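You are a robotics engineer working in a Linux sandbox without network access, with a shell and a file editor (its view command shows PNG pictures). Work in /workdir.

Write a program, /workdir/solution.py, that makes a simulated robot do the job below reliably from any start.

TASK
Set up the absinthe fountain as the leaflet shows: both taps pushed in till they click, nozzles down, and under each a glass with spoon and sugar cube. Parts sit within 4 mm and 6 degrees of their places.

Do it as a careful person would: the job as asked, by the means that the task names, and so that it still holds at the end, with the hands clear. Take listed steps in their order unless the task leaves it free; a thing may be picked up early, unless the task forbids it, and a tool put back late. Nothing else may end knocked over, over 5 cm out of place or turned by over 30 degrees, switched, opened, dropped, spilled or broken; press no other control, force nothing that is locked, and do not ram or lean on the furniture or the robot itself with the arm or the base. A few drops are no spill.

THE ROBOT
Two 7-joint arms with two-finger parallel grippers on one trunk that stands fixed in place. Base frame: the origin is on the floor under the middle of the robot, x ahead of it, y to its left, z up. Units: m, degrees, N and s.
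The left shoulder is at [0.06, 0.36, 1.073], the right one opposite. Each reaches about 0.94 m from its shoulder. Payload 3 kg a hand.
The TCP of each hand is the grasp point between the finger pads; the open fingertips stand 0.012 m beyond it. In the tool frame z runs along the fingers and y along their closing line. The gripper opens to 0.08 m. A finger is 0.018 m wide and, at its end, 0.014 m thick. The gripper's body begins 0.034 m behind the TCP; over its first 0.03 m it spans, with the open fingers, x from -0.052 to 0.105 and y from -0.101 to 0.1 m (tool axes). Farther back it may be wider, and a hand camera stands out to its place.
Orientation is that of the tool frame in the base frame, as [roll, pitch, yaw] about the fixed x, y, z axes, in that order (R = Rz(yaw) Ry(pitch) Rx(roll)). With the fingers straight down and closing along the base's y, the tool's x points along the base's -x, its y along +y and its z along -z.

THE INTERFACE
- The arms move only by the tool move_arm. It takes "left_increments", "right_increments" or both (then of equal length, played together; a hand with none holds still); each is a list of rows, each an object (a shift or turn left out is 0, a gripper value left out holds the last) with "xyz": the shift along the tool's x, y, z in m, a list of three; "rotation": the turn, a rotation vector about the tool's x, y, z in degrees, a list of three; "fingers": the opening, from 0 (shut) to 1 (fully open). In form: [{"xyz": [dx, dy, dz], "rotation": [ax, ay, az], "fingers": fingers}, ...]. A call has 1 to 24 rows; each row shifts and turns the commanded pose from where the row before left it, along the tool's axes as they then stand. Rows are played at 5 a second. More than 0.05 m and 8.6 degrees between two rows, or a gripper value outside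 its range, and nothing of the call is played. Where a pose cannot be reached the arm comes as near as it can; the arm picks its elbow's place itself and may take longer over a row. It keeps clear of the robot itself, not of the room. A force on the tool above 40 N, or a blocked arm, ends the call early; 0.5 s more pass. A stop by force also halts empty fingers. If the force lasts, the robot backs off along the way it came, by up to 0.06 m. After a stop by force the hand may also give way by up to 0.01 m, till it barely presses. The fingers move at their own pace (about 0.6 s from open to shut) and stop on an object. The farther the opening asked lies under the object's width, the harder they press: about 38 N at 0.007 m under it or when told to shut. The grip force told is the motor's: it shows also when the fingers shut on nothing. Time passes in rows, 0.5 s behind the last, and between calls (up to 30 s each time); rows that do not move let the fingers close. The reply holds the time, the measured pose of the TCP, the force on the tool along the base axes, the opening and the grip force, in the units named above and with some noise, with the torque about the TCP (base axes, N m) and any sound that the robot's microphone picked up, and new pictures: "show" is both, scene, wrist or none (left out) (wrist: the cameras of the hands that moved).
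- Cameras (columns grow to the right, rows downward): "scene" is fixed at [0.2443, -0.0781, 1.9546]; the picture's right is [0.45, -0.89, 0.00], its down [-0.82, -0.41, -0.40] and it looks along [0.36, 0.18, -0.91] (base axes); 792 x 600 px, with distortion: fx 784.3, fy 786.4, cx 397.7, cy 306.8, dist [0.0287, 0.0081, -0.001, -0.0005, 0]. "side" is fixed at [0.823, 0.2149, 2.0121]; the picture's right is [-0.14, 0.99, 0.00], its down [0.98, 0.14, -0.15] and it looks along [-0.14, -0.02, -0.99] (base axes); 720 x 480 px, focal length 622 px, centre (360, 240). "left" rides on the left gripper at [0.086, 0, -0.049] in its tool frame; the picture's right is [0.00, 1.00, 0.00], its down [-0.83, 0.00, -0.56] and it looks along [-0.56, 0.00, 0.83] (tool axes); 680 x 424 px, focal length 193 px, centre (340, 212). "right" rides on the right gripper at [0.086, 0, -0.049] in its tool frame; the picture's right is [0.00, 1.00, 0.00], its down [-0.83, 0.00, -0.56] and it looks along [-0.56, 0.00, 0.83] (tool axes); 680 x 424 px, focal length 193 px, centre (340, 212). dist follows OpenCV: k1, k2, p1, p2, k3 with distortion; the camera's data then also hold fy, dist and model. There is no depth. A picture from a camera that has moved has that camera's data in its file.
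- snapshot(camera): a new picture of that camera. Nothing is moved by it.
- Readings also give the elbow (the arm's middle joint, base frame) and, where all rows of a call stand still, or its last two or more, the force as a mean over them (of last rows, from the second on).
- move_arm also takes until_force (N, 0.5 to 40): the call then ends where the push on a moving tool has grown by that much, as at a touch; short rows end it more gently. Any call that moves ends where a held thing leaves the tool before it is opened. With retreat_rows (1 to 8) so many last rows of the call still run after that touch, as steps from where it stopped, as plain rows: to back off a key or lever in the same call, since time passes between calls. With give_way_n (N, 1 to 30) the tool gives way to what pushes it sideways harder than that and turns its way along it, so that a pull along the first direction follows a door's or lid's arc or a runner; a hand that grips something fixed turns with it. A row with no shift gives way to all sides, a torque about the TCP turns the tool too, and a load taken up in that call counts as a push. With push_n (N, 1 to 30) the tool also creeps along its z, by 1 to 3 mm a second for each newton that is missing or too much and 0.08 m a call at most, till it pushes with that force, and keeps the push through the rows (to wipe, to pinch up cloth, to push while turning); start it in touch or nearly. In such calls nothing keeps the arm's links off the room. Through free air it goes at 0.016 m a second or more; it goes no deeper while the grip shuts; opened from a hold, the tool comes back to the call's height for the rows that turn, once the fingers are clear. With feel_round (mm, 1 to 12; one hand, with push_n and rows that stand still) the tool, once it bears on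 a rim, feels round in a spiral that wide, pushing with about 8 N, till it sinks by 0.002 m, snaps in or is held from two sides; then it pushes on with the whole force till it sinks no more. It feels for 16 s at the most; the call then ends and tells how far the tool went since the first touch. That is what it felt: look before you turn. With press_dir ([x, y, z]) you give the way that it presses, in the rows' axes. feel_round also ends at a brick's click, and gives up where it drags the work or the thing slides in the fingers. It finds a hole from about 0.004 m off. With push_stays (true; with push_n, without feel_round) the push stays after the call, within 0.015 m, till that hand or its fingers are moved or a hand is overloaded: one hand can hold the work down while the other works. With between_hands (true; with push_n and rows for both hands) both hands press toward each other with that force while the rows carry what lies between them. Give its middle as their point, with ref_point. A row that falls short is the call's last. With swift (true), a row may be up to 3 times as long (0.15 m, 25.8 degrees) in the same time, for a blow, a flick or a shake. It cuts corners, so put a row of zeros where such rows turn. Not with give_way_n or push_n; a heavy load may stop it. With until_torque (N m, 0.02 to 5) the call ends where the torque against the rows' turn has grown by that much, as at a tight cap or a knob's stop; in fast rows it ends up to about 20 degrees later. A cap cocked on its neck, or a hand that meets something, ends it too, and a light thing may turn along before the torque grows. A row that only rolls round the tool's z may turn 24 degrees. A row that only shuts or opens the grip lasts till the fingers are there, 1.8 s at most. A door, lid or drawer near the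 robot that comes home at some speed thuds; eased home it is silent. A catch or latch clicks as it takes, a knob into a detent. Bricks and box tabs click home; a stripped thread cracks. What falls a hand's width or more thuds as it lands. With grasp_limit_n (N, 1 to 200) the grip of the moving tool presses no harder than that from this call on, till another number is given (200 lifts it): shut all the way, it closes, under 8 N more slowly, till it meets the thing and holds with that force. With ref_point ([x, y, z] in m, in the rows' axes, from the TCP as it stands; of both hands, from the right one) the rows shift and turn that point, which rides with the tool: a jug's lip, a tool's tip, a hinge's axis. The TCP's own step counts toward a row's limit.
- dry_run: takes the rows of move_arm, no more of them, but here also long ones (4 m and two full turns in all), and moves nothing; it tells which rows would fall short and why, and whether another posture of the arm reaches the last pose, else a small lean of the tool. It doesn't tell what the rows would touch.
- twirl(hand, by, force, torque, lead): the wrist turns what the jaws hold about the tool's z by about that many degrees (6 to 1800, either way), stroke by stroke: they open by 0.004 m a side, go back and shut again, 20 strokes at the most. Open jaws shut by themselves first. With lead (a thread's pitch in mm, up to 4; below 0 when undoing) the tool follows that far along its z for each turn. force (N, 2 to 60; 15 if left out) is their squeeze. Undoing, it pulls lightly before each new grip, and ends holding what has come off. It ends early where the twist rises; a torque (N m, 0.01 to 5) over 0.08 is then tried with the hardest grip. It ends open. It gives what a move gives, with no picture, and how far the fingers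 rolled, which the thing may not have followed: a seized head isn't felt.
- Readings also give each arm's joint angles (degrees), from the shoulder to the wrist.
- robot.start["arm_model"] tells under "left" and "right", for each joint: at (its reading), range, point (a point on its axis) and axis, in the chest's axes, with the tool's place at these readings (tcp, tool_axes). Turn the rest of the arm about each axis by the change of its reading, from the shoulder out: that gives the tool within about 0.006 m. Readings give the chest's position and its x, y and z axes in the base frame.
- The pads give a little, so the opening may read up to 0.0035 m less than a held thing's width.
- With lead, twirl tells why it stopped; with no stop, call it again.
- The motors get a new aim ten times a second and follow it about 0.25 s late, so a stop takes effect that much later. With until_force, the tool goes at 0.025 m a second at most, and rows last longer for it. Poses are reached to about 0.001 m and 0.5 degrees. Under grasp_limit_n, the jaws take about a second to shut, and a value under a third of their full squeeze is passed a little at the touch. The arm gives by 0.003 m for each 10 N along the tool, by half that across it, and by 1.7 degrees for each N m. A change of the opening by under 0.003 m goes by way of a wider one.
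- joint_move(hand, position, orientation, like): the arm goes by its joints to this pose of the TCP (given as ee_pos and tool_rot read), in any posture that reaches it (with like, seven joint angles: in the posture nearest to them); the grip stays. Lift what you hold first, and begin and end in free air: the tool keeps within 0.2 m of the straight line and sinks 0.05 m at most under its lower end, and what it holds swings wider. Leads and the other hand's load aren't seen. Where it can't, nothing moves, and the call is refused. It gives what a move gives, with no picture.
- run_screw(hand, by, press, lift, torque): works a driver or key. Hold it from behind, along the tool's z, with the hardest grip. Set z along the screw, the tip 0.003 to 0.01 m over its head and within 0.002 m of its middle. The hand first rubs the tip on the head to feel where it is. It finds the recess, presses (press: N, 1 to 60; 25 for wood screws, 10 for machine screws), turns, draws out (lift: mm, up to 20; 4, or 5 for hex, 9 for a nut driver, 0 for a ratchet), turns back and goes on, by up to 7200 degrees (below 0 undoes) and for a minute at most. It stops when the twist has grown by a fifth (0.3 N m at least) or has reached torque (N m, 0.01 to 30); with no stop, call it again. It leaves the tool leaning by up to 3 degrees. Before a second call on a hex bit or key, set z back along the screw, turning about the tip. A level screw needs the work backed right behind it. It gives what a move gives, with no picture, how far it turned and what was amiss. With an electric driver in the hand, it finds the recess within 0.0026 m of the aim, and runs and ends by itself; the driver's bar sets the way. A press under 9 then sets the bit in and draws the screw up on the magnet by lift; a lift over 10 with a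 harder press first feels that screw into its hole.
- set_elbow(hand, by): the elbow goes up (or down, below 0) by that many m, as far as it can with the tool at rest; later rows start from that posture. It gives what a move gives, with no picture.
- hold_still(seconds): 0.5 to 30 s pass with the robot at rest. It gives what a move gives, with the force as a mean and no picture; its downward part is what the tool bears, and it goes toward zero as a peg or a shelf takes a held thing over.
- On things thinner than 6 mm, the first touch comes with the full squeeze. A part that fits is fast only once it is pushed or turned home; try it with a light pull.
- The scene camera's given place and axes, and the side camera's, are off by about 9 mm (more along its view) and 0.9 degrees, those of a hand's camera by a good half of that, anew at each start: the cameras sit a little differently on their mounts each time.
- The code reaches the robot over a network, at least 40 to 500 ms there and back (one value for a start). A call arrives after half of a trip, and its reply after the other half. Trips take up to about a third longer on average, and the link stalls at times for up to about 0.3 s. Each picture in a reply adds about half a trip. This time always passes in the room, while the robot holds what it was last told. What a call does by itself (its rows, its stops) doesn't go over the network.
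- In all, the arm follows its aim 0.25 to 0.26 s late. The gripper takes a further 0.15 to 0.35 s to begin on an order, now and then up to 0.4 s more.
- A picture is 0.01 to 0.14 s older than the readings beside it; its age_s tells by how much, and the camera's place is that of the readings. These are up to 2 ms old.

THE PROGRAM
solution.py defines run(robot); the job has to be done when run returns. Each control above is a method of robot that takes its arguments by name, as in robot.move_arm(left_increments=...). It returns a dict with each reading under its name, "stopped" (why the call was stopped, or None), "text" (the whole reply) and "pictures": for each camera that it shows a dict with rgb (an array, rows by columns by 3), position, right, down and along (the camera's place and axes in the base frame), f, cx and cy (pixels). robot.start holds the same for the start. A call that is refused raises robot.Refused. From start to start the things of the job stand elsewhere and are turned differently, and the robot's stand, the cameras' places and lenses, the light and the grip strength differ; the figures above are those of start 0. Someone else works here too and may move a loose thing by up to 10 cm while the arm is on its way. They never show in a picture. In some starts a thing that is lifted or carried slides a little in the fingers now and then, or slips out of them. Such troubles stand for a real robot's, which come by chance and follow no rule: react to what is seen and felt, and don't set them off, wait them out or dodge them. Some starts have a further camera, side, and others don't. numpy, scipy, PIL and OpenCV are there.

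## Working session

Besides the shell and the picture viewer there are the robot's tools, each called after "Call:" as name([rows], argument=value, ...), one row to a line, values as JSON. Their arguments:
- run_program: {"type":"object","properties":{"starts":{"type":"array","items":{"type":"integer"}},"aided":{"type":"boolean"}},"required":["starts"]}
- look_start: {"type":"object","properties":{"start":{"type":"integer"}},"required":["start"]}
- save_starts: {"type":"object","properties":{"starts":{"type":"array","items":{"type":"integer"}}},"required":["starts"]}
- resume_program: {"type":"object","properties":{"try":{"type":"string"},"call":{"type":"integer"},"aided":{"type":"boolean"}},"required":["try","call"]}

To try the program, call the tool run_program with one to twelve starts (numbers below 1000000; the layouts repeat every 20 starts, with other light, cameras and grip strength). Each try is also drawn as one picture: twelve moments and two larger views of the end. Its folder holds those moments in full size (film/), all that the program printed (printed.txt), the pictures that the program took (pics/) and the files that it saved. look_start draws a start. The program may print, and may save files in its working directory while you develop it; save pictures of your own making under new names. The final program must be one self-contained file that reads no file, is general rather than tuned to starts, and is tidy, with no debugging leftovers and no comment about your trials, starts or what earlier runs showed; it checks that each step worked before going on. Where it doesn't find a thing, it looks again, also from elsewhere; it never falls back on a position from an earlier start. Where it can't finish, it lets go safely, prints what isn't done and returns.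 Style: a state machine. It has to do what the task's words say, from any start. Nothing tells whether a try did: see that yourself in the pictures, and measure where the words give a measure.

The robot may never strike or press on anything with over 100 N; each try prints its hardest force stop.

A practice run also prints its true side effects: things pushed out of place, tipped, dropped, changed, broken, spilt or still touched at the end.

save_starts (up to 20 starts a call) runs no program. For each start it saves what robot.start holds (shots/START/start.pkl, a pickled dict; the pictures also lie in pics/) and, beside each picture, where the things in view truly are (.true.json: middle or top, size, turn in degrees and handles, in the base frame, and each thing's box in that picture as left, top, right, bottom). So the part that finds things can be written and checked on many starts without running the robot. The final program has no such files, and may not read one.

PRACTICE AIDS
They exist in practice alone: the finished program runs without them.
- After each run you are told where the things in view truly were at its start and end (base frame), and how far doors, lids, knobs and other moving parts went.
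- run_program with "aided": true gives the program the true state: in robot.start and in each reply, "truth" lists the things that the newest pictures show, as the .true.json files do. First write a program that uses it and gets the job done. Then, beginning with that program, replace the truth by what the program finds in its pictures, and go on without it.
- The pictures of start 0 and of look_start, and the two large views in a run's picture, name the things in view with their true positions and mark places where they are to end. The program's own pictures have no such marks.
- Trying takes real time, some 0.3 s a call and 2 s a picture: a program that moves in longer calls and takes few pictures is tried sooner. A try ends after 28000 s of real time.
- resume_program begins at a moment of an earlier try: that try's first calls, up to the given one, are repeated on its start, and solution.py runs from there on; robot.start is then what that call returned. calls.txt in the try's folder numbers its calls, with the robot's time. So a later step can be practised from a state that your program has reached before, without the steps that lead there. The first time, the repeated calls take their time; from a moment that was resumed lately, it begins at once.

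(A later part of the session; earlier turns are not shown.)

```bash
cd /workdir; cat src/f_plan.py src/f_steps.py
```

```text
# ---------------------------------------------------------------- planning a move of one part

@dataclass(eq=False)
class Grasp:
    """The tool's pose in the part's frame, the part's width there, and how little it is liked."""
    frame: np.ndarray
    width: float
    cost: float

    @property
    def opening(self):
        return min(self.width + 0.018, 0.08)

    @property
    def release(self):
        return self.width + 0.010


def grasps_at(x, tips, width, azimuths, leans, liked_lean=0, cost=0.0):
    """Grasps whose finger tips reach down to a height; sizes in mm."""
    found = []
    for azimuth, lean, flipped in itertools.product(azimuths, leans, (False, True)):
        z = tips + 12 * np.cos(np.radians(lean)) + 9 * np.sin(np.radians(lean))
        found.append(Grasp(tool_pose(np.array([x, 0, z]) * MM, azimuth, lean, flipped), width * MM,
                           cost + abs(lean - liked_lean) / 40 + 0.1 * flipped))
    return found


AROUND, LEANS = range(0, 360, 15), (0, 12, 24, 36, 48)
GRASPS = {
    "base": grasps_at(0, 22, 14, (0, 180), (0, 7, 14, 24)) + grasps_at(0, 22, 23, (90, 270), (0, 7, 14, 24), cost=0.1),
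    "stem": grasps_at(0, 126.5, 13, (0, 180), LEANS) + grasps_at(0, 126.5, 22, (90, 270), LEANS, cost=0.1)
    + grasps_at(0, 113, 40, AROUND, LEANS, cost=1.2),
    "globe": grasps_at(0, 119, 58, AROUND, LEANS),
    "basket": grasps_at(0, 66, 57, AROUND, LEANS),
    "lid": grasps_at(0, 22, 17, AROUND, LEANS),
    "glass": grasps_at(0, 85, 60, AROUND, LEANS + (60,)),
    "spoon": [grasp for x in (-72, -84) for grasp in grasps_at(x, -8, 10, (0,), (0, 10, 20, 30, 40), cost=-x / 50)],
    "cube": grasps_at(0, 2.5, 16, range(0, 360, 90), LEANS + (60,)),
    "tap": grasps_at(16, -8.5, 14, (0,), (10, 14, 18, 24, 30, 36, 44), liked_lean=24),
}


@dataclass
class Goal:
    """Where a part is to go, and the shift from there at which it hovers clear before going in."""
    frame: np.ndarray
    hover: np.ndarray
    step: "Step" = None


@dataclass
class Route:
    """A way through the air: how far to lift, where to pass, and the shift from which to come in."""
    lift: float
    detour: float
    entry: np.ndarray

    def waypoints(self, start, end):
        """Poses of the part from where it has been lifted to where it hovers."""
        lifted, entry = raised(start, self.lift), shifted(end, self.entry)
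        above = raised(entry, max(lifted[2, 3] - entry[2, 3], 0))
        if not self.detour:
            return [lifted, above, entry, end]
        passing = between(lifted, above, 3)[:2]
        for frame in passing:
            frame[0, 3] = min(frame[0, 3], self.detour)
        return [lifted, *passing, above, entry, end]


@dataclass
class Plan:
    hand: str
    part: Part
    grasp: Grasp
    goal: Goal
    turn: float
    route: Route
    posture: np.ndarray
    cost: float

    def __post_init__(self):
        self.origin = self.part.frame

    @property
    def target(self):
        return self.goal.frame @ upright((0, 0, 0), self.turn)


LOOK_HEIGHT = 0.06      # of the tool over its grasp, for the look before gripping


def first_lift(kind):
    """How far a part goes straight up before it may go sideways."""
    return 0.008 if kind is BASE else 0.035


def way_in(tools):
    """Tool poses by which an open hand comes down on a part."""
    return [raised(tools, height) for height in (LOOK_HEIGHT, 0.02, 0)]


def way_out(tools):
    """Tool poses by which an open hand leaves a part that it has set down."""
    return [tools, tools @ pose((0, 0, -0.02)), raised(tools @ pose((0, 0, -0.045)), 0.01)]


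def tightness(clearance):
    """A cost that grows as the free space runs out."""
    return np.where(clearance < MM, np.inf, 1.5 * (1 - np.clip(clearance / 0.015, 0, 1)) ** 2)


def station_costs(arm, ways, openings, obstacles):
    """The cost of gripping or letting go by each of some ways; a way is a few tool poses."""
    ways = np.stack(ways, 1)
    _, first, back = np.unique(ways.round(5).reshape(len(ways), -1) + 0.0, axis=0, return_index=True, return_inverse=True)
    ways, openings = ways[first], np.asarray(openings)[first]
    spare = arm.spare_reach(ways).min(1)
    costs = np.where(spare > 4 * MM, (1 - np.minimum(spare / 0.04, 1)) ** 2, np.inf)
    for opening in np.unique(openings[np.isfinite(costs)]):
        chosen = np.isfinite(costs) & (openings == opening)
        costs[chosen] += tightness(obstacles.clearance(posed(ways[chosen], hand_balls(opening))).min(1))
    chosen = np.isfinite(costs)
    if chosen.any():
        joints, reached = arm.postures(ways[chosen, 0])
        leeway = np.where(reached, arm.leeway(joints), 0).max(1)
        costs[chosen] += np.where(leeway > 0, (1 - np.minimum(leeway / 25, 1)) ** 2, np.inf)
    return costs[back.ravel()]


def pick_costs(arm, part, obstacles):
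    """The cost of each grasp of a part where it stands."""
    grasps = GRASPS[part.kind.name]
    return station_costs(arm, way_in(part.frame @ np.array([grasp.frame for grasp in grasps])),
                         [grasp.opening for grasp in grasps], obstacles.without(part).including(part))


def routes(start, end, grasp, part, obstacles):
    """Free routes for hand and part, each with its cost, the best first."""
    hand, off_table = posed(grasp.frame, hand_balls(grasp.width)), obstacles.without_table()
    backward = -unit((end @ grasp.frame)[:3, 2] * (1, 1, 0)) * 0.08
    entries = [np.zeros(3), backward, np.array([-0.09, 0, 0]), backward + (-0.07, 0, 0)]
    level = end[2, 3] - start[2, 3]
    least = first_lift(part.kind)
    lifts = sorted({least, 0.045, 0.08, 0.125, 0.17, max(level, least)})
    found = []
    for detour in (0.0, min(start[0, 3], end[0, 3] - 0.19)):
        for lift, entry in itertools.product(lifts, entries):
            route = Route(lift, detour, entry)
            path = dense([raised(start, least)] + route.waypoints(start, end), 0.02, 12)
            free = np.minimum(obstacles.clearance(posed(path, hand)), off_table.clearance(posed(path, skin(part.kind))))
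            from_start, from_end = np.linalg.norm(path[:, :3, 3] - path[[0, -1], None, :3, 3], axis=2)
            from_ends = np.minimum(from_start, from_end)
            free += max(3 * MM - free[0], 0) * (from_start < 0.03)
            length = np.linalg.norm(np.diff(path[:, :3, 3], axis=0), axis=1).sum()
            if free.min() > MM:
                cost = tightness(free + 0.3 * np.maximum(0.04 - from_ends, 0) - 4 * MM).max() + length + 2 * lift
                found.append((cost, route))
        if any(np.isfinite(cost) for cost, _ in found):
            break
    return sorted((item for item in found if np.isfinite(item[0])), key=lambda item: item[0])


def tool_path(start, target, hover, grasp, route):
    """All the poses of the tool in one move of a part."""
    carried = dense([start] + route.waypoints(start, shifted(target, hover)) + [target]) @ grasp.frame
    return np.concatenate([dense([raised(carried[0], LOOK_HEIGHT), carried[0]]), carried, dense(way_out(carried[-1]))])


def plan_move(arms, part, goal, obstacles_for, avoid=()):
    """The best way found for one hand to take a part to its goal, or None."""
    grasps, turns = GRASPS[part.kind.name], range(0, 360, part.kind.period or 15)
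    frames = np.array([grasp.frame for grasp in grasps])
    targets = np.array([goal.frame @ upright((0, 0, 0), turn) for turn in turns])
    turning = np.array([gap(part.frame, target)[1] for target in targets])
    choices = []
    for hand, arm in arms.items():
        obstacles = obstacles_for(hand).without(part)
        pick = pick_costs(arm, part, obstacles)
        usable = np.flatnonzero(np.isfinite(pick))
        if not len(usable):
            continue
        tools = (targets[None] @ frames[usable, None]).reshape(-1, 4, 4)
        place = station_costs(arm, way_out(tools) + [shifted(tools, goal.hover)],
                              np.repeat([grasps[k].release for k in usable], len(turns)), obstacles)
        for (k, t), cost in zip(itertools.product(usable, range(len(turns))), place):
            cost += pick[k] + grasps[k].cost + turning[t] / 150 + 2 * avoid.count((hand, grasps[k]))
            if np.isfinite(cost):
                choices.append((cost, hand, k, t))
    plans = []
    for cost, hand, k, t in sorted(choices)[:40]:
        if len(plans) >= 4:
            break
        arm, grasp, obstacles = arms[hand], grasps[k], obstacles_for(hand).without(part)
        joints, reached = arm.postures(raised(part.frame @ grasp.frame, LOOK_HEIGHT)[None])
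        seeds = joints[reached]
        if not len(seeds):
            continue
        for route_cost, route in routes(part.frame, shifted(targets[t], goal.hover), grasp, part, obstacles)[:3]:
            history, through = arm.follow(seeds, tool_path(part.frame, targets[t], goal.hover, grasp, route))
            strain = (tightness(obstacles.clearance(arm.link_balls(history)).min(1) - 0.01)
                      + (1 - np.minimum(arm.leeway(history).min(1) / 20, 1)) ** 2
                      + np.abs(np.diff(history, axis=1)).max((1, 2)) / 15 + np.abs(seeds[:, 2]) / 200)
            strain[~through] = np.inf
            if np.isfinite(strain.min()):
                plans.append(Plan(hand, part, grasp, goal, turns[t], route, seeds[strain.argmin()],
                                  cost + route_cost + strain.min()))
                break
    return min(plans, key=lambda plan: plan.cost, default=None)


# ---------------------------------------------------------------- the steps of the leaflet

@dataclass(eq=False)
class Step:
    """One part of the set-up.

    offset:  its pose in the frame of the step that bears it
    hover:   the shift, in its own frame, at which it is clear of that
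    loose:   it only lies there, so nothing guides it to its place
    """
    name: str
    kind: Kind
    host: "Step"
    offset: np.ndarray
    hover: tuple
    loose: bool = False
    part: Part = None

    def ideal(self, base):
        return self.host.ideal(base) @ self.offset if self.host else base

    def goal(self, base):
        frame = self.ideal(base)
        if self.host and self.host.part:
            on_host = self.host.part.frame @ self.offset
            frame = between(frame, on_host, 2)[0] if self.loose else on_host
        return Goal(frame, frame[:3, :3] @ self.hover * MM, self)


def leaflet_steps():
    """The steps in their order. The round end of the base is on the right, the spoons point away."""
    def above(height, x=0.0, yaw=0.0):
        return upright((x * MM, 0, height * MM), yaw)

    base = Step("base", BASE, None, np.eye(4), (0, 0, 8))
    stem = Step("stem", STEM, base, above(16), (0, 0, 34))
    globe = Step("globe", GLOBE, stem, above(125), (0, 0, 30))
    basket = Step("basket", BASKET, globe, above(70), (0, 0, 75))
    lid = Step("lid", LID, basket, above(70), (0, 0, 20))
    glasses, spoons, cubes, taps = [], [], [], []
    for side, x, yaw in (("left", -RING, 0), ("right", RING, 180)):
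        glasses.append(Step(f"{side} glass", GLASS, base, above(16, x, 90), (0, 0, 14)))
        spoons.append(Step(f"{side} spoon", SPOON, glasses[-1], above(99), (0, 0, 14), loose=True))
        cubes.append(Step(f"{side} cube", CUBE, spoons[-1], above(2), (0, 0, 12), loose=True))
        taps.append(Step(f"{side} tap", TAP, globe, above(SOCKET_HEIGHT, x, yaw), (-20, 0, 0)))
    return [base, stem, globe, basket, lid, *glasses, *spoons, *cubes, *taps]


class Planner:
    """Chooses the next move: straight to the leaflet's place if it can, else by way of a free spot."""

    def __init__(self, arms, parked, room, parts, steps):
        self.arms, self.parked, self.room, self.parts, self.steps = arms, parked, room, parts, steps
        self.base = next(part for part in parts if part.kind is BASE)
        self.failed = []

    def obstacles(self, hand, parts=None):
        other, = (balls for name, balls in self.parked.items() if name != hand)
        return Obstacles(self.room, self.parts if parts is None else parts, other)

    def loose(self, kind):
        return [part for part in self.parts if part.kind is kind and not part.placed]

    def scene_before(self, kind, base):
        """The parts as they will stand when the turn of a kind has come."""
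        earlier = list(itertools.takewhile(lambda step: step.kind is not kind, self.steps))
        return ([Part(step.kind, step.ideal(base)) for step in earlier]
                + [part for part in self.parts if all(part.kind is not step.kind for step in earlier)])

    def direct(self, part, goal, parts=None):
        return plan_move(self.arms, part, goal, lambda hand: self.obstacles(hand, parts), self.failed)

    def awkwardness(self, part, parts):
        """The cost of the easiest grasp of a part among others."""
        return min(pick_costs(arm, part, self.obstacles(hand, parts)).min() for hand, arm in self.arms.items())

    def roomy_spots(self, part, toward, parts, for_both):
        """Goals on the table, turned like a pose and near it, at which one or both hands have room; the best first."""
        room = self.room
        frames = np.array([upright((x, y, room.table), yaw_of(toward))
                           for x in np.arange(room.front + 0.04, room.back - 0.04, 0.03)
                           for y in np.arange(room.right + 0.05, room.wall - 0.1, 0.03)])
        obstacles = Obstacles(room, parts).without(part).without_table()
        grip = GRASPS[part.kind.name][0].frame[2, 3]
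        room_for_hand = np.array([[0, 0, grip, 0.025], [-0.02, 0, grip + 0.09, 0.07]])
        crowding = (Obstacles.FAR - obstacles.clearance(posed(frames, room_for_hand)[:, :, None])).sum(1)
        stretch = np.sort([np.linalg.norm(frames[:, :2, 3] - arm.shoulder[:2], axis=1) for arm in self.arms.values()], axis=0)
        cost = (np.maximum(stretch[int(for_both)] - 0.72, 0) / 0.05 + crowding / 0.03
                + np.linalg.norm(frames[:, :2, 3] - toward[:2, 3], axis=1) * (1 if for_both else 4))
        usable = ((obstacles.clearance(posed(frames, skin(part.kind))) > 0.015)
                  & (np.linalg.norm(frames[:, :2, 3] - part.position[:2], axis=1) > 0.06))
        chosen = []
        for k in np.argsort(cost):
            if usable[k] and all(gap(frames[k], frames[other])[0] > 0.035 for other in chosen):
                chosen.append(k)
                yield Goal(frames[k], np.array([0, 0, 0.014]))

    def staged(self, part, goal, later):
        """The first of the moves that take a part to a goal; the rest must work in the later scene."""
        if not np.isfinite(self.awkwardness(part, self.parts)):
            return None
        if part.kind in (SPOON, TAP):
            spots = [replace(step.goal(self.base.frame), step=None) for step in self.due()
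                     if step is not goal.step and step.kind is SPOON]
        else:
            spots = itertools.islice(self.roomy_spots(part, goal.frame, self.parts + later, True), 12)
        found, rest = [], [other for other in later if other is not part]
        for spot in spots:
            first = self.direct(part, spot)
            second = first and self.direct(Part(part.kind, spot.frame), goal, rest)
            if second:
                found.append((first.cost + second.cost, first))
            if len(found) == 2:
                break
        if found:
            return min(found, key=lambda item: item[0])[1]
        if part.kind in (SPOON, TAP) or self.awkwardness(part, later) < 0.8:
            return None
        spots = itertools.islice(self.roomy_spots(part, part.frame, self.parts + later, False), 12)
        return next(filter(None, (self.direct(part, spot) for spot in spots
                                  if self.awkwardness(Part(part.kind, spot.frame), rest) < 0.8)), None)

    def set_aside(self, part):
        """A move to a spot from which a part can go to its place when its turn has come."""
        step = next(step for step in self.steps if step.kind is part.kind and not step.part)
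        return self.staged(part, step.goal(self.base.frame), self.scene_before(part.kind, self.base.frame))

    def make_room(self, part):
        """A move that takes a tall neighbour out of the way of the hand."""
        neighbours = [other for kind in (GLASS, STEM, GLOBE, BASKET, LID) for other in self.loose(kind)
                      if other is not part and gap(part.frame, other.frame)[0] < 0.16]
        neighbours.sort(key=lambda other: (self.awkwardness(part, [item for item in self.parts if item is not other]),
                                           gap(part.frame, other.frame)[0]))
        return next(filter(None, map(self.set_aside, neighbours)), None)

    @cached_property
    def working_poses(self):
        """For the spoons, cubes and taps: the tool poses, in the base's frame, that are clear of the fountain."""
        found, site = [], upright((self.room.front + 0.1, 0, self.room.table), -90)
        for step in self.steps[7:]:
            kind, frame = step.kind, step.ideal(site)
            tools = np.array([frame @ upright((0, 0, 0), turn) @ grasp.frame
                              for turn in range(0, 360, kind.period) for grasp in GRASPS[kind.name]])
            built = Obstacles(self.room, [part for part in self.scene_before(kind, site) if part not in self.parts])
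            ways = np.stack(way_out(tools) + [shifted(tools, frame[:3, :3] @ step.hover * MM)], 1)
            free = built.clearance(posed(ways, hand_balls(GRASPS[kind.name][0].release))).min(1)
            found.append(inverse(site) @ ways[free > min(free.max() - MM, 4 * MM)][:, [0, -1]])
        return found

    def spare_reach(self, sites):
        """The reach that the arms would have to spare where it is tightest, for each pose of the base."""
        return np.min([np.max([arm.spare_reach(sites[:, None, None] @ tools).min(2).max(1) for arm in self.arms.values()], axis=0)
                       for tools in self.working_poses], axis=0)

    def base_stands_well(self):
        return abs(wrap(yaw_of(self.base.frame) + 90)) < 30 and self.spare_reach(self.base.frame[None])[0] > 15 * MM

    def resite_base(self):
        """A move that turns the base the leaflet's way and brings it within reach."""
        shifts = np.arange(-0.105, 0.106, 0.015)
        sites = np.array([upright(self.base.position + (x, y, 0), yaw)
                          for x in shifts for y in shifts for yaw in range(-114, -77, 6)])
        reach = self.spare_reach(sites)
        sites, reach = sites[reach > 18 * MM], reach[reach > 18 * MM]
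        free = Obstacles(self.room, self.parts).without(self.base).without_table().clearance(posed(sites, skin(BASE)))
        cost = (np.maximum(0.04 - reach, 0) / 0.015 + (Obstacles.FAR - free) / 0.01
                + np.linalg.norm(sites[:, :3, 3] - self.base.position, axis=1) / 0.04 + np.abs(sites[:, 0, 0]) * 2)
        plans = (self.direct(self.base, Goal(sites[k], np.array([0, 0, 8 * MM]), self.steps[0]))
                 for k in np.argsort(cost)[:60:3] if free[k] > 5 * MM)
        return next(filter(None, plans), None)

    def clear_ahead(self):
        """A move that takes a part away from where the fountain would shut it in."""
        for step in self.steps[5::2]:
            later = self.scene_before(step.kind, self.base.frame)
            for part in self.loose(step.kind):
                if self.awkwardness(part, later) > 2:
                    plan = self.set_aside(part) or self.make_room(part)
                    if plan:
                        return plan
        return None

    def due(self):
        """The open steps of the kind whose turn it is."""
        waiting = [step for step in self.steps if not step.part]
        return [step for step in waiting if step.kind is waiting[0].kind]

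    def next_move(self):
        due = self.due()
        if due[0].kind is BASE:
            return self.resite_base()
        plan = self.clear_ahead() if due[0].kind is STEM else None
        if plan:
            return plan
        goals, parts = [step.goal(self.base.frame) for step in due], self.loose(due[0].kind)
        plans = {(part, goal.step): self.direct(part, goal) for part in parts for goal in goals}

        def cost(pair):
            return plans[pair].cost if plans[pair] else 10

        for pairs in sorted((list(zip(order, due)) for order in itertools.permutations(parts)),
                            key=lambda pairs: sum(map(cost, pairs))):
            for part, step in sorted(pairs, key=cost, reverse=due[0].kind is SPOON):
                plan = plans[part, step] or self.staged(part, step.goal(self.base.frame), self.parts)
                if plan:
                    return plan
        return next(filter(None, map(self.make_room, parts)), None)
```

```bash
cd /workdir; cat src/c_vision.py src/d_tfind.py
```

```text
# ---------------------------------------------------------------- seeing

CAMERA_MOUNT = np.array([[0, -0.8272, -0.5619, 0.0861],
                         [1, 0, 0, 0],
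                         [0, -0.5619, 0.8272, -0.0495],
                         [0, 0, 0, 1]])
CAMERA_MOUNT[:3, :3] = Rotation.from_matrix(CAMERA_MOUNT[:3, :3]).as_matrix()


def sample(image, pixels):
    """Bilinear samples of an image at an array of (column, row) positions."""
    flat = pixels.reshape(-1, 2).astype(np.float32)
    padded = np.pad(flat, ((0, -len(flat) % 256 + 256), (0, 0))).reshape(-1, 256, 2)
    values = cv2.remap(image, padded, None, cv2.INTER_LINEAR, borderMode=cv2.BORDER_REPLICATE)
    return values.reshape(-1, *image.shape[2:])[:len(flat)].reshape(pixels.shape[:-1] + image.shape[2:])


class View:
    """One picture of a hand camera, with the place of the camera and of the hand."""

    def __init__(self, hand, picture, tool, opening, correction, load=None):
        self.hand, self.rgb, self.tool, self.opening, self.load = hand, picture["rgb"], tool, opening, load
        self.focal = picture["f"]
        self.centre = np.array([picture["cx"], picture["cy"]]) - 0.5
        self.frame = tool @ CAMERA_MOUNT @ correction
        self.colour = cv2.GaussianBlur(self.rgb.astype(np.float32), (0, 0), 0.6)
        shade = self.colour.mean(2, keepdims=True)
        stressed = shade + 2 * (self.colour - shade)
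        light = cv2.GaussianBlur(shade, (0, 0), 5)[..., None] + 25
        self.slopes = [cv2.Sobel(stressed, cv2.CV_32F, *order, scale=0.125) / light for order in ((1, 0), (0, 1))]

    @property
    def eye(self):
        return self.frame[:3, 3]

    def moved_to(self, tool):
        """The same camera on the hand at another pose, to tell what it would see."""
        view, change = copy.copy(self), tool @ inverse(self.tool)
        view.tool, view.frame = tool, change @ self.frame
        view.load = self.load and Part(self.load.kind, change @ self.load.frame)
        return view

    @cached_property
    def open_sight(self):
        """A picture that is 0 where the hand itself is in the way, else 1."""
        height, width = self.rgb.shape[:2]
        pixels = np.stack(np.meshgrid(np.arange(1.5, width, 4), np.arange(1.5, height, 4)), -1)
        hidden = self.hidden(self.eye + self.rays(pixels.reshape(-1, 2)), []).reshape(pixels.shape[:2])
        return cv2.resize(np.float32(~ndimage.binary_dilation(hidden)), (width, height))

    @cached_property
    def tints(self):
        """How well each pixel fits each tint, from 0 to 1, taking the table as grey."""
        shade = self.colour.mean(2)
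        hues = self.colour / (shade[..., None] + 5)
        bright = (shade > np.percentile(shade, 60)) & (shade < 250) & (self.open_sight > 0.5)
        red, green, blue = np.moveaxis(hues / np.median(hues[bright], axis=0), -1, 0)
        contrast = np.log((shade + 10) / (cv2.medianBlur(shade.astype(np.uint8), 41) + 10.0))
        found = {"brass": (green - blue - 0.2) * 4, "green": (green - red - 0.05) * 6, "wood": (red - blue - 0.2) * 5,
                 "pale": (contrast - 0.05) * 5, "dark": (-contrast - 0.1) * 4}
        return {name: np.clip(image, 0, 1).astype(np.float32) for name, image in found.items()}

    @cached_property
    def grain(self):
        """The products of the slopes, summed over the colours."""
        u, v = self.slopes
        return np.dstack([(u * u).mean(2), (u * v).mean(2), (v * v).mean(2)])

    def project(self, points):
        """Pixels of points, and whether they lie in the picture."""
        local = (points - self.eye) @ self.frame[:3, :3]
        pixels = self.centre + self.focal * local[..., :2] / np.maximum(local[..., 2:], 1e-3)
        limit = np.array(self.rgb.shape[1::-1]) - 4
        return pixels, (local[..., 2] > 0.01) & (pixels > 3).all(-1) & (pixels < limit).all(-1)

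    def rays(self, pixels):
        local = np.c_[(pixels - self.centre) / self.focal, np.ones(len(pixels))]
        return unit(local @ self.frame[:3, :3].T)

    def fingers(self):
        return [Part(FINGER, self.tool @ upright((0, 0, 0), yaw) @ pose((0, self.opening / 2, 0))) for yaw in (0, 180)]

    def hidden(self, points, others):
        """Which points are behind other parts, the fingers or the gripper's body."""
        local = carry(inverse(self.tool), points)
        eye = carry(inverse(self.tool), self.eye)
        hidden = (local[:, 2] - eye[2]) < 0.17 * (eye[0] - local[:, 0])
        sight = unit(points - self.eye)
        for part in self.fingers() + list(others):
            middle = carry(part.frame, part.kind.middle) - self.eye
            near = ~hidden & (np.linalg.norm(np.cross(sight, middle), axis=1) < part.kind.reach + 2 * MM)
            if near.any():
                back = inverse(part.frame)
                margin = 1.2 * MM if part.kind is FINGER else 0.3 * MM
                hidden[near] = part.kind.covers(carry(back, points[near]), carry(back, self.eye), margin)
        return hidden

    def edge_strength(self, pixels, normals):
        """The change of colour across an edge with these normals, less that along it."""
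        gx, gy = (sample(slope, pixels) for slope in self.slopes)
        nx, ny = normals[..., :1], normals[..., 1:]
        across = np.sqrt(((gx * nx + gy * ny) ** 2).mean(-1))
        along = np.sqrt(((gx * ny - gy * nx) ** 2).mean(-1))
        return np.maximum(across - along, 0)


class Edges:
    """The outline of a part in some views, and the edges of the pictures on both sides of it."""

    STEP = 0.5

    def __init__(self, kind, frame, views, others, span):
        self.offsets = np.arange(-span, span + self.STEP / 2, self.STEP)
        found = [self.in_view(kind, frame, view, others) for view in views]
        self.strength, self.motion, self.weights = (np.concatenate(column) for column in zip(*found))
        self.votes = self.strength / (self.strength + 0.04)

    def in_view(self, kind, frame, view, others):
        points, steps, weights = kind.outline(carry(inverse(frame), view.eye))
        points, steps = carry(frame, points), steps @ frame[:3, :3].T
        pixels, inside = view.project(points)
        along = view.project(points + steps)[0] - pixels
        lengths = np.linalg.norm(along, axis=1)
        keep = np.flatnonzero(inside)
        stride = max(1, int(1.5 / np.median(lengths[keep]))) if len(keep) else 1
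        keep = keep[::stride]
        load = [view.load] if view.load and view.load.kind is not kind else []
        keep = keep[~view.hidden(points[keep], [*others, *load])]
        points, pixels = points[keep], pixels[keep]
        normals = unit(along[keep])[:, ::-1] * (1, -1)
        strength = view.edge_strength(pixels[:, None] + self.offsets[:, None] * normals[:, None], normals[:, None])
        depth = (points - view.eye) @ view.frame[:3, 2]
        slant = np.einsum("ij,ij->i", normals, pixels - view.centre)
        by_shift = (np.c_[view.focal * normals, -slant] / depth[:, None]) @ view.frame[:3, :3].T
        by_turn = np.radians(np.cross(points - frame[:3, 3], by_shift))
        return strength, np.c_[by_shift * MM, by_turn], weights[keep] * np.minimum(lengths[keep], 4) * stride

    def support(self, moves):
        """How well the pictures bear out the outline after each of these moves (mm, degrees)."""
        index = np.rint((moves @ self.motion.T - self.offsets[0]) / self.STEP).astype(int)
        votes = self.votes[np.arange(len(self.votes)), np.clip(index, 0, len(self.offsets) - 1)]
        return np.where((index >= 0) & (index < len(self.offsets)), votes, self.votes.mean()) @ self.weights

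    def match(self):
        """From 0 to 1: how much more edge there is on the outline than beside it."""
        on = self.votes[:, np.abs(self.offsets) <= 0.5].max(1)
        beside = self.votes[:, np.abs(self.offsets) >= 2.5].mean(1)
        return (on - beside) @ self.weights / (self.weights.sum() + 15)

    def peaks(self, expected, width):
        """The offset of the likeliest edge at each sample, and the trust in it."""
        middle = self.strength[:, 1:-1]
        tops = (middle >= self.strength[:, :-2]) & (middle > self.strength[:, 2:])
        nearness = np.exp(-0.5 * ((self.offsets[1:-1] - expected[:, None]) / width) ** 2)
        merit = tops * self.votes[:, 1:-1] * nearness
        rows, best = np.arange(len(merit)), merit.argmax(1)
        before, top, after = (self.strength[rows, best + k] for k in range(3))
        fraction = np.clip(0.5 * (before - after) / np.minimum(before - 2 * top + after, -1e-9), -0.5, 0.5)
        return self.offsets[best + 1] + self.STEP * fraction, merit[rows, best] * self.weights

    def settle(self, freedom, start):
        """The move, as shares of the freedoms, that lays the outline on the nearest edges."""
        motion, shares = self.motion @ freedom.T, start
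        for width in (1.5, 1.2, 1.0, 0.8, 0.8):
            offsets, trust = self.peaks(motion @ shares, width)
            information = motion.T @ (trust[:, None] * motion) + 2 * np.eye(len(shares))
            shares = np.linalg.solve(information, motion.T @ (trust * offsets) + 2 * start)
        return shares


def level_freedom(kind, shift, turn):
    """The moves (mm, degrees) open to a part that stands on something level."""
    return np.array([[shift, 0, 0, 0, 0, 0], [0, shift, 0, 0, 0, 0]] + [[0, 0, 0, 0, 0, turn]] * bool(kind.period))


def fit(kind, frame, views, others, freedom, steps=7):
    """Move a part within its freedoms onto the edges; gives its pose and the match."""
    def moved(frame, shares):
        move = shares @ freedom
        return nudged(frame, move[:3] * MM, move[3:])

    edges = Edges(kind, frame, views, others, 12)
    if edges.weights.sum() < 10:
        return frame, 0.0
    trials = np.array(list(itertools.product(np.linspace(-1, 1, steps), repeat=len(freedom))))
    best = trials[np.argmax(edges.support(trials @ freedom) * (1 - 0.02 * (trials ** 2).sum(1)))]
    frame = moved(frame, best)
    for _ in range(2):
        edges = Edges(kind, frame, views, others, 5)
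        if edges.weights.sum() < 10:
            return frame, 0.0
        frame = moved(frame, edges.settle(freedom, np.zeros(len(freedom))))
    return frame, Edges(kind, frame, views, others, 5).match()


# ---------------------------------------------------------------- finding the parts

LEAST_MATCH = 0.17


def best_views(kind, frame, views, count):
    """The views that show a part from nearest."""
    points = carry(frame, kind.corners[::max(1, len(kind.corners) // 24)])

    def merit(view):
        pixels, inside = view.project(points)
        return (inside * sample(view.open_sight, pixels)).mean() / np.linalg.norm(points.mean(0) - view.eye)

    return sorted(views, key=merit, reverse=True)[:count]


def tint_match(kind, frame, views, others):
    """From 0 to 1: how well the colour at the marks of a part fits it."""
    points, seen = carry(frame, kind.marks), []
    for view in views:
        pixels, inside = view.project(points)
        seen += list(sample(view.tints[kind.tint], pixels)[inside & ~view.hidden(points, others)])
    return sum(seen) / (len(seen) + 1)


def likely_places(kind, views, height, low, high):
    """Poses at which the level edges and the colour speak for a part whose origin is at that height."""
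    top = TopView(views, height + kind.level * MM, low, high)
    edges, tint = top.edges(), TopView(views, height + kind.marks[0, 2], low, high).tint(kind.tint)
    points, steps, _ = kind.outline(np.array([0, 0, 10.0]))
    level = (np.abs(points[:, 2] - kind.level * MM) < 5 * MM) & (np.abs(steps[:, 2]) < 0.3 * MM)
    points, steps, marks = (array @ (1, 1j, 0) for array in (points[level], steps[level], kind.marks))
    extent = np.abs(np.r_[points, marks]).max()
    radius = int(extent / top.CELL) + 4

    def spread(field, places, values):
        stencil = np.zeros((2 * radius + 1,) * 2, field.dtype)
        cells = tuple(np.rint(radius - part / top.CELL).astype(int) for part in (places.real, places.imag))
        np.add.at(stencil, cells, values / np.abs(values).sum())
        return signal.fftconvolve(field, ndimage.gaussian_filter(stencil, 0.7), "same").real

    yaws = np.arange(0, kind.period / kind.guises or 1, min(0.25 / extent, 15))
    scores = np.array([spread(edges, points * turn, -np.conj(steps * turn) ** 2 / np.abs(steps))
                       + 0.25 * spread(tint, marks * turn, np.ones(len(marks)))
                       for turn in np.exp(1j * np.radians(yaws))])
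    best = scores.max(0)
    cells = np.argwhere(best == ndimage.maximum_filter(best, 13))
    cells = cells[np.argsort(-best[tuple(cells.T)])[:60]]
    return [upright((top.xs[i], top.ys[j], height), yaws[scores[:, i, j].argmax()]) for i, j in cells]




def overlaps(part, others):
    """Whether a part would lie inside one of the others."""
    points = part.kind.samples[::7, :3]
    points = carry(part.frame, points[points[:, 2] > -5 * MM])
    return any((other.distance(points) < -2.5 * MM).mean() > 0.04
               or (other.kind is part.kind and gap(other.frame, part.frame)[0] < 0.6 * part.kind.reach + 6 * MM)
               for other in others)


def best_part(kind, views, others, table, low, high):
    """The likeliest part of a kind, besides the others, that the views show between two corners; or None."""
    def refined(frame, count, shift):
        near = best_views(kind, frame, views, count)
        frame, match = fit(kind, frame, near, others, level_freedom(kind, shift, min(0.3 / kind.reach, 12)))
        return match + 0.1 * tint_match(kind, frame, near, others), frame

    found = [(0, None)]
    for stand in kind.stands:
        places = likely_places(kind, views, table + stand * MM, low, high)
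        found += [refined(frame, 5, 4)
                  for frame in itertools.islice((frame for frame in places if not overlaps(Part(kind, frame), others)), 5)]
    score, frame = max(found, key=lambda item: item[0])
    if score < kind.convincing:
        return None
    guises = [refined(frame @ upright((0, 0, 0), turn), 6, 2) for turn in np.arange(kind.guises) * kind.period / kind.guises]
    return Part(kind, max(guises, key=lambda item: item[0])[1])
```

```bash
cd /workdir; cat src/d_survey.py dev/spy.py dev/dv.py dev/plantest.py; ls runs | tail -30
```

```text
# ---------------------------------------------------------------- calibrating the cameras, measuring the room

def matched_features(views):
    """For each pair of views: their numbers and the pixels of what both show."""
    sift, found = cv2.SIFT_create(contrastThreshold=0.01), []
    for view in views:
        points, looks = sift.detectAndCompute(cv2.cvtColor(view.rgb, cv2.COLOR_RGB2GRAY), None)
        found.append((np.array([point.pt for point in points]) - 0.25, np.sqrt(looks / looks.sum(1, keepdims=True))))
    pairs = []
    for i, j in itertools.combinations(range(len(views)), 2):
        nearest = cv2.BFMatcher().knnMatch(found[i][1], found[j][1], 2)
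        indices = np.array([(a.queryIdx, a.trainIdx) for a, b in nearest if a.distance < 0.8 * b.distance], int)
        first, second = (found[k][0][column] for k, column in zip((i, j), indices.reshape(-1, 2).T))
        moved = np.linalg.norm(first - second, axis=1) > 3
        pairs.append((i, j, first[moved], second[moved]))
    return pairs


def ray_misses(first, second, first_pixels, second_pixels):
    """By how many pixels the rays through matched features miss each other."""
    a, b = first.rays(first_pixels), second.rays(second_pixels)
    baseline = second.eye - first.eye
    normal_a, normal_b = np.cross(baseline, b), np.cross(a, baseline)
    slopes = [normal @ view.frame[:3, :2] * (rays @ view.frame[:3, 2:3]) / view.focal
              for normal, rays, view in ((normal_a, a, first), (normal_b, b, second))]
    return np.einsum("ij,ij->i", a, normal_a) / np.linalg.norm(np.hstack(slopes), axis=1)


def calibrate(views):
    """Find how each camera really sits on its hand; gives the corrections and a cloud of points."""
    def corrections(values):
        return {hand: pose(row[:3] * MM, row[3:]) for hand, row in zip(HANDS, values.reshape(2, 6))}

    def misses(values):
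        by_hand = corrections(values)
        for view in views:
            view.frame = view.tool @ CAMERA_MOUNT @ by_hand[view.hand]
        return [ray_misses(views[i], views[j], a, b) for i, j, a, b in pairs]

    pairs, values = matched_features(views), np.zeros(12)
    spread = np.tile((20, 20, 20, 2, 2, 2), 2)
    for limit in (10, 4, 1.5, 1.0):
        pairs = [(i, j, a[abs(miss) < limit], b[abs(miss) < limit]) for (i, j, a, b), miss in zip(pairs, misses(values))]
        pairs = [pair for pair in pairs if len(pair[2]) >= 8]
        values = least_squares(lambda trial: np.concatenate(misses(trial) + [trial / spread]), values,
                               loss="cauchy", f_scale=limit / 4).x
    misses(values)
    cloud = []
    for i, j, first_pixels, second_pixels in pairs:
        a, b = views[i].rays(first_pixels), views[j].rays(second_pixels)
        normal = np.cross(a, b)
        size = np.einsum("ij,ij->i", normal, normal)
        reach = np.einsum("ij,ij->i", np.cross(views[j].eye - views[i].eye, b), normal) / np.maximum(size, 1e-9)
        cloud.append((views[i].eye + reach[:, None] * a)[(size > 0.03) & (reach > 0.05) & (reach < 0.8)])
    return corrections(values), np.vstack(cloud)


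def table_height(cloud):
    """The lowest level at which many points lie."""
    heights = np.sort(cloud[(cloud[:, 2] > 0.5) & (cloud[:, 0] > 0.4), 2])
    crowd = np.searchsorted(heights, heights + 2.5 * MM) - np.searchsorted(heights, heights - 2.5 * MM)
    low = heights[np.argmax(crowd > 0.3 * crowd.max())]
    level = heights[np.argmax(crowd * (heights < low + 8 * MM))]
    return np.median(heights[np.abs(heights - level) < 3 * MM])


def leaflet_pose(cloud, table):
    """The middle of the largest steep plane of points; its z axis faces the robot."""
    points, random = cloud[cloud[:, 2] > table + 0.02], np.random.default_rng(0)
    trios = points[random.integers(len(points), size=(300, 3))]
    normals = unit(np.cross(trios[:, 1] - trios[:, 0], trios[:, 2] - trios[:, 0]))
    close = np.abs(normals @ points.T - np.einsum("ij,ij->i", normals, trios[:, 0])[:, None]) < 3 * MM
    points = points[close[np.argmax(close.sum(1) * (np.abs(normals[:, 0]) > 0.5))]]
    normal = np.linalg.svd(points - points.mean(0), full_matrices=False)[2][2]
    normal *= -np.sign(normal[0])
    across = unit(np.cross(normal, (0, 0, 1)))
    frame = pose(points.mean(0))
    frame[:3, :3] = np.transpose([np.cross(across, normal), across, normal])
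    sideways = np.percentile(carry(inverse(frame), points)[:, 1], (1, 99)).mean()
    return frame @ pose(((table - frame[2, 3]) / frame[2, 0] + 0.15, sideways, 0))


class TopView:
    """The pictures laid onto a level plane: what lies at that height comes out alike in all of them."""

    CELL = 1.5 * MM

    def __init__(self, views, height, low, high):
        self.views = views
        self.xs, self.ys = (np.arange(a, b, self.CELL, dtype=np.float32) for a, b in zip(low, high))
        self.maps, weights = [], []
        for view in views:
            frame = view.frame.astype(np.float32)
            sight = self.xs[:, None] - frame[0, 3], self.ys - frame[1, 3], np.float32(height) - frame[2, 3]
            right, down, depth = (sum(a * b for a, b in zip(sight, axis)) for axis in frame[:3, :3].T)
            scale = np.float32(view.focal) / np.maximum(depth, 1e-3)
            self.maps.append((right * scale + np.float32(view.centre[0]), down * scale + np.float32(view.centre[1])))
            weights.append(cv2.remap(view.open_sight, *self.maps[-1], cv2.INTER_LINEAR) * (depth > 0.01)
                           * max(-sight[2], 0) / sum(part ** 2 for part in sight) ** 1.25)
        self.weights = np.array(weights) / (sum(weights) + 2)

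    def tint(self, name):
        return sum(weight * cv2.remap(view.tints[name], *maps, cv2.INTER_LINEAR)
                   for view, maps, weight in zip(self.views, self.maps, self.weights))

    def edges(self):
        """Complex numbers that hold how clear an edge is and twice the angle of its normal."""
        total = 0
        for view, maps, weight in zip(self.views, self.maps, self.weights):
            uu, uv, vv = np.moveaxis(cv2.remap(view.grain, *maps, cv2.INTER_LINEAR), -1, 0)
            u, v = (np.gradient(grid, axis=0) + 1j * np.gradient(grid, axis=1) for grid in maps)
            size = uu * np.abs(u) ** 2 + 2 * uv * (u * v.conj()).real + vv * np.abs(v) ** 2
            strength = np.sqrt(uu + vv)
            total += (uu * u * u + 2 * uv * u * v + vv * v * v) * (weight * strength / (strength + 0.04) / (size + 1e-9))
        return total


def measure_room(views, cloud):
    def clearest(places, strength, low, high):
        return float(places[np.argmax(ndimage.uniform_filter1d(strength, 3) * (places > low) * (places < high))])

    table = table_height(cloud)
    leaflet = leaflet_pose(cloud, table)
    back = carry(leaflet, np.array([-0.15, 0, 0]))[0]
    top = TopView(views, table, (0.3, -0.8), (back, 1.0))
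    edges = top.edges().real
    return Room(table, clearest(top.xs, edges.mean(1), 0.3, back - 0.25), back,
                clearest(top.ys, -edges.mean(0), -0.8, -0.1), clearest(top.ys, -edges.mean(0), 0.4, 1.0), leaflet)



# ---- development spy
import pickle,time,traceback,sys
np.set_printoptions(precision=1,suppress=True,linewidth=200)
KIND={'fountain base':BASE,'fountain stem':STEM,'fountain globe':GLOBE,'ice basket':BASKET,'fountain lid':LID,'absinthe glass':GLASS,'absinthe spoon':SPOON,'sugar cube':CUBE,'fountain tap':TAP,'tap block':TAP_BLOCK,'spoon rest':SPOON_REST,'sugar dish':DISH}
def from_truth(t):
    k=KIND[t['name']];c=np.array(t['centre'],float);yaw=t['yaw']
    if k is SPOON: return Part(k,upright([c[0],c[1],t['foot_top_z'][0]],yaw+180)@pose((.028,0,0)))
    if k is TAP: return Part(k,upright([c[0],c[1],t['foot_top_z'][0]+.030],yaw+90)@pose((-.018,0,0)))
    return Part(k,upright([c[0],c[1],t['foot_top_z'][0]],yaw))
def desc(p):
    t=p.part.frame@p.grasp.frame;u=p.target@p.grasp.frame
    az=lambda t:np.degrees(np.arctan2(-t[1,0],-t[0,0]))
    n=p.goal.step.name if p.goal.step else '~'+p.part.kind.name
    return f"{n}@{p.part.position[0]:.2f},{p.part.position[1]:.2f}>{p.target[0,3]:.2f},{p.target[1,3]:.2f}:{p.hand[0].upper()}{180-tilt_of(t):.0f}({az(t):.0f}>{az(u):.0f}){p.cost:.1f}"
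LOG=[];SPY={'state':'','job':None,'truth':[],'calls':0};TR=open('trace.txt','w')
def note(*a): print(*a,file=TR,flush=True)
def err(kind,frame):
    T=[t for t in SPY['truth'] if KIND.get(t['name']) is kind and 'size' in t]
    if not T: return ''
    t=min(T,key=lambda t:np.linalg.norm(from_truth(t).position-frame[:3,3]));q=from_truth(t)
    a=wrap(yaw_of(frame)-yaw_of(q.frame),kind.period) if kind.period else 0
    return f"err{(frame[:3,3]-q.position)*1e3} yaw{a:.1f} tilt{t['tilt']}"
_call=Hand.call
def call(self,control,**a):
    r=_call(self,control,**a);SPY['calls']+=1
    if r.get('truth') and r.get('pictures'): SPY['truth']=r['truth']
    odd=[l for l in r['text'].split('\n') if l.startswith('heard')]
    if r['stopped'] or odd: note('     stop' if r['stopped'] else '     ',SPY['calls'],str(r['stopped'])[:110],odd,self.reading('force'))
    return r
Hand.call=call
_look=Hand.look
def look(self):
    v=_look(self);J=SPY['job']
    LOG.append(dict(state=SPY['state'],move=J.moves,call=SPY['calls'],hand=self.name,png=cv2.imencode('.png',v.rgb)[1].tobytes(),f=v.focal,centre=v.centre,tool=v.tool,opening=v.opening,
      correction=self.correction,load=v.load and (v.load.kind.name,v.load.frame),truth=SPY['truth'],parts=[(p.kind.name,p.frame,p.placed) for p in J.parts if p is not self.load],
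      part=J.plan and (J.plan.part.kind.name,J.plan.part.frame),step=J.plan and J.plan.goal.step and J.plan.goal.step.name))
    if v.load: note('     held',v.load.kind.name,'w%.1f'%(v.opening*1e3),err(v.load.kind,v.load.frame))
    return v
Hand.look=look
_measure=Job.measure
def measure(self,part,views,shift,turn):
    global fit
    before=part.frame;keep=fit;M=[]
    def fit(*a,**k):
        r=keep(*a,**k);M.append(r[1]);return r
    try: ok=_measure(self,part,views,shift,turn)
    finally: fit=keep
    note('     measure',part.kind.name,len(views),'m%.2f'%M[-1],'d',(part.position-before[:3,3])*1e3,'%.1f'%wrap(yaw_of(part.frame)-yaw_of(before)),err(part.kind,part.frame))
    return ok
Job.measure=measure
_lower=Job.lower
def lower(self,tool):
    r=_lower(self,tool);note('     lower %.1f'%(r*1e3));return r
Job.lower=lower
_force=Hand.force
def force(self):
    r=_force(self);J=SPY['job'];note('     force',r,J.plan and self.load and (inverse(J.plan.goal.frame)@self.tool@self.held)[:3,3]*1e3);return r
Hand.force=force
def spy(name):
    f=getattr(Job,name)
    def g(self):
        SPY['state']=name;SPY['job']=self;t=time.process_time();c=SPY['calls']
        if name in('search','recover','finish','inspect','survey','push_home'): note('  ',name,c)
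        try: r=f(self)
        except Setback as e: note('   SETBACK',name,e);raise
        if name=='plan_next' and r is State.APPROACH: note(self.moves,desc(self.plan),'call',c,'t%.0f'%self.hand.readings['t'],'cpu%.0f'%(time.process_time()-t))
        if name=='find': note('found',len(self.parts),'cpu%.0f'%(time.process_time()-t),self.room)
        return r
    setattr(Job,name,g)
for s in State:
    if s is not State.DONE: spy(s.name.lower())
_run=run
def run(robot):
    try: _run(robot)
    except Exception: traceback.print_exc(file=sys.stdout);note(traceback.format_exc())
    finally: pickle.dump(LOG,open('log.pkl','wb'));note('cpu',time.process_time(),'calls',SPY['calls'])
import sys,pickle,os
sys.path.insert(0,'/workdir');sys.path.insert(0,'/workdir/dev')
import glob
exec(''.join(open(f).read() for f in sorted(glob.glob('/workdir/src/*.py'))))
np.set_printoptions(precision=2,suppress=True,linewidth=200)
KIND={'fountain base':BASE,'fountain stem':STEM,'fountain globe':GLOBE,'ice basket':BASKET,'fountain lid':LID,'absinthe glass':GLASS,'absinthe spoon':SPOON,'sugar cube':CUBE,'fountain tap':TAP,'tap block':TAP_BLOCK,'spoon rest':SPOON_REST,'sugar dish':DISH}
def from_truth(t):
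    k=KIND[t['name']];c=np.array(t['centre'],float);yaw=t['yaw']
    if k is SPOON: return Part(k,upright([c[0],c[1],t['foot_top_z'][0]],yaw+180)@pose((.028,0,0)))
    if k is TAP: return Part(k,upright([c[0],c[1],t['foot_top_z'][0]+.030],yaw+90)@pose((-.018,0,0)))
    return Part(k,upright([c[0],c[1],t['foot_top_z'][0]],yaw))
def truth_parts(start):
    import truthlib
    return [from_truth(t) for t in truthlib.things(start) if t['name'] in KIND]
def corr(e): return pose(np.array(e[:3])*MM,e[3:])
def draw(view,parts,others=None,box=None,sc=3,focus=None):
    """overlay; picture turned upright"""
    pts=[]
    for p in parts:
        P,_,w=p.kind.outline(carry(inverse(p.frame),view.eye));P=carry(p.frame,P)
        uv,ins=view.project(P);ins&=~view.hidden(P,[o for o in (others or parts) if o is not p]);pts.append(uv[ins])
    if box is None:
        a=np.vstack(pts if focus is None else [pts[focus]])
        if len(a)==0: return np.zeros((10,10,3),np.uint8)
        box=np.r_[np.maximum(a.min(0)-10,0),np.minimum(a.max(0)+10,[680,424])].astype(int)
    if sc<0: sc=-sc/max(box[2]-box[0],box[3]-box[1])
    im=cv2.resize(view.rgb[box[1]:box[3],box[0]:box[2],::-1].copy(),None,fx=sc,fy=sc,interpolation=cv2.INTER_CUBIC)
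    im=(255*(im/255.)**.75).astype(np.uint8)
    for uv in np.vstack(pts):
        q=((uv-box[:2]+.5)*sc-.5)*16;cv2.circle(im,(int(q[0]),int(q[1])),10,(255,0,255),-1,cv2.LINE_AA,4)
    return im[::-1,::-1].copy()
def sheet(ims,W=1500,f='/tmp/a.png'):
    rows=[[]];w=0
    for i in ims:
        if w+i.shape[1]>W and rows[-1]: rows.append([]);w=0
        rows[-1].append(i);w+=i.shape[1]+3
    R=[np.hstack([np.pad(i,((0,max(j.shape[0] for j in r)-i.shape[0]+3),(0,3),(0,0))) for i in r]) for r in rows]
    W=max(r.shape[1] for r in R);cv2.imwrite(f,np.vstack([np.pad(r,((0,0),(0,W-r.shape[1]),(0,0))) for r in R]))
def xviews(run,E):
    L=pickle.load(open(f'/workdir/runs/{run}/log.pkl','rb'))
    return [View(h,r['pictures'][h],tool_of(r,h),r.get(h+'_grip_width',.08),corr(E[h])) for t,h,r in L]
E0={'left':[-1.83,1.8,-1.33,-.24,.13,.15],'right':[-3.89,-8.38,-.45,-.06,.28,-.44]}
E6={'left':[-1.93,-1.01,5.65,.14,.39,.07],'right':[-4.02,.57,-1.99,-.25,.14,.17]}
def start_of(st): return pickle.load(open(f'/workdir/shots/{st%20}/start.pkl','rb'))
def arms_of(s):
    chest=pose(s['chest position']);chest[:3,:3]=np.transpose(s['chest axes'])
    return {h:Arm(s['arm_model'][h],chest) for h in HANDS}
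DISHY={0:-.135,1:-.285,2:-.135,3:-.135,4:-.185,5:-.235,6:-.285,7:-.085,8:-.235,9:-.235,10:-.135,11:-.185,12:-.135,13:-.185,14:-.185,15:-.135,16:-.285,17:-.285,18:-.285,19:-.285}
def room_of(st):
    d=DISHY[st%20]
    by=[p for p in truth_parts(st%20) if p.kind is BASE][0].position[1]
    return Room(.74,.511,.93,d-.143,d+.864,upright((1.005,by+.04,.87))@pose(turn=(0,-60,0)))

def tool_of(r,h):
    f=pose(r[h+'_ee_pos']);f[:3,:3]=Rotation.from_euler('xyz',r[h+'_tool_rot'],degrees=True).as_matrix();return f
SURV=(21,22,24,25,26,28,31,33,35,36)
def survey_of(st):
    L=pickle.load(open(f'/workdir/runs/014_start{st}/log.pkl','rb'));C,cloud,val=pickle.load(open(f'/workdir/runs/014_start{st}/cal.pkl','rb'))
    return [View(h,r['pictures'][h],tool_of(r,h),.08,C[h]) for t,h,r in L],cloud
import time
exec(open('/workdir/dev/dv.py').read())
def desc(p):
    t=p.part.frame@p.grasp.frame;u=p.target@p.grasp.frame
    az=lambda t:np.degrees(np.arctan2(-t[1,0],-t[0,0]))
    n=p.goal.step.name.replace('left ','l').replace('right ','r')[:4] if p.goal.step else '~'+p.part.kind.name[:3]
    at='' if p.goal.step and p.part.kind is not BASE else '@%.2f,%.2f'%tuple(p.target[:2,3])
    return f"{n}{at}:{p.hand[0].upper()}{180-tilt_of(t):.0f}({az(t):.0f}>{az(u):.0f}){p.cost:.1f}"
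PJ={'left':[19,-35,-13,150,-9,64,12],'right':[-19,-35,13,150,9,64,-12]}
def simulate(st,P):
    arms=arms_of(start_of(st));room=room_of(st)
    parked={h:arms[h].all_balls(np.array([PJ[h]],float),hand_balls(.08))[0] for h in HANDS}
    S=leaflet_steps();pl=Planner(arms,parked,room,P,S);out=[];t=time.time()
    out.append('[%.0f]'%(pl.spare_reach(pl.base.frame[None])[0]*1e3))
    if pl.base_stands_well(): S[0].part=pl.base;pl.base.placed=True
    while pl.due() and len(out)<25:
        p=pl.next_move()
        if not p:
            s=pl.due()[0];out.append(s.name.upper()+'!!');part=pl.loose(s.kind)[0];g=s.goal(pl.base.frame)
        else: out.append(desc(p));part=p.part;g=p.goal
        part.frame=g.frame
        if g.step: g.step.part=part;part.placed=True
    print(st,' '.join(out),'t%.0f'%(time.time()-t),flush=True)
if __name__=='__main__':
  for st in map(int,sys.argv[1:]): simulate(st,truth_parts(st))
003_start0
004_start0
004_start6
005_start0
006_start0
007_start0
008_start0
009_start0
010_start0
011_start0
012_start0
013_start0
014_start21
014_start22
014_start24
014_start25
014_start26
014_start28
014_start31
014_start33
014_start35
014_start36
015_start0
016_start0
017_start6
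018_start6
019_start6
020_start0
020_start4
021_start0
```

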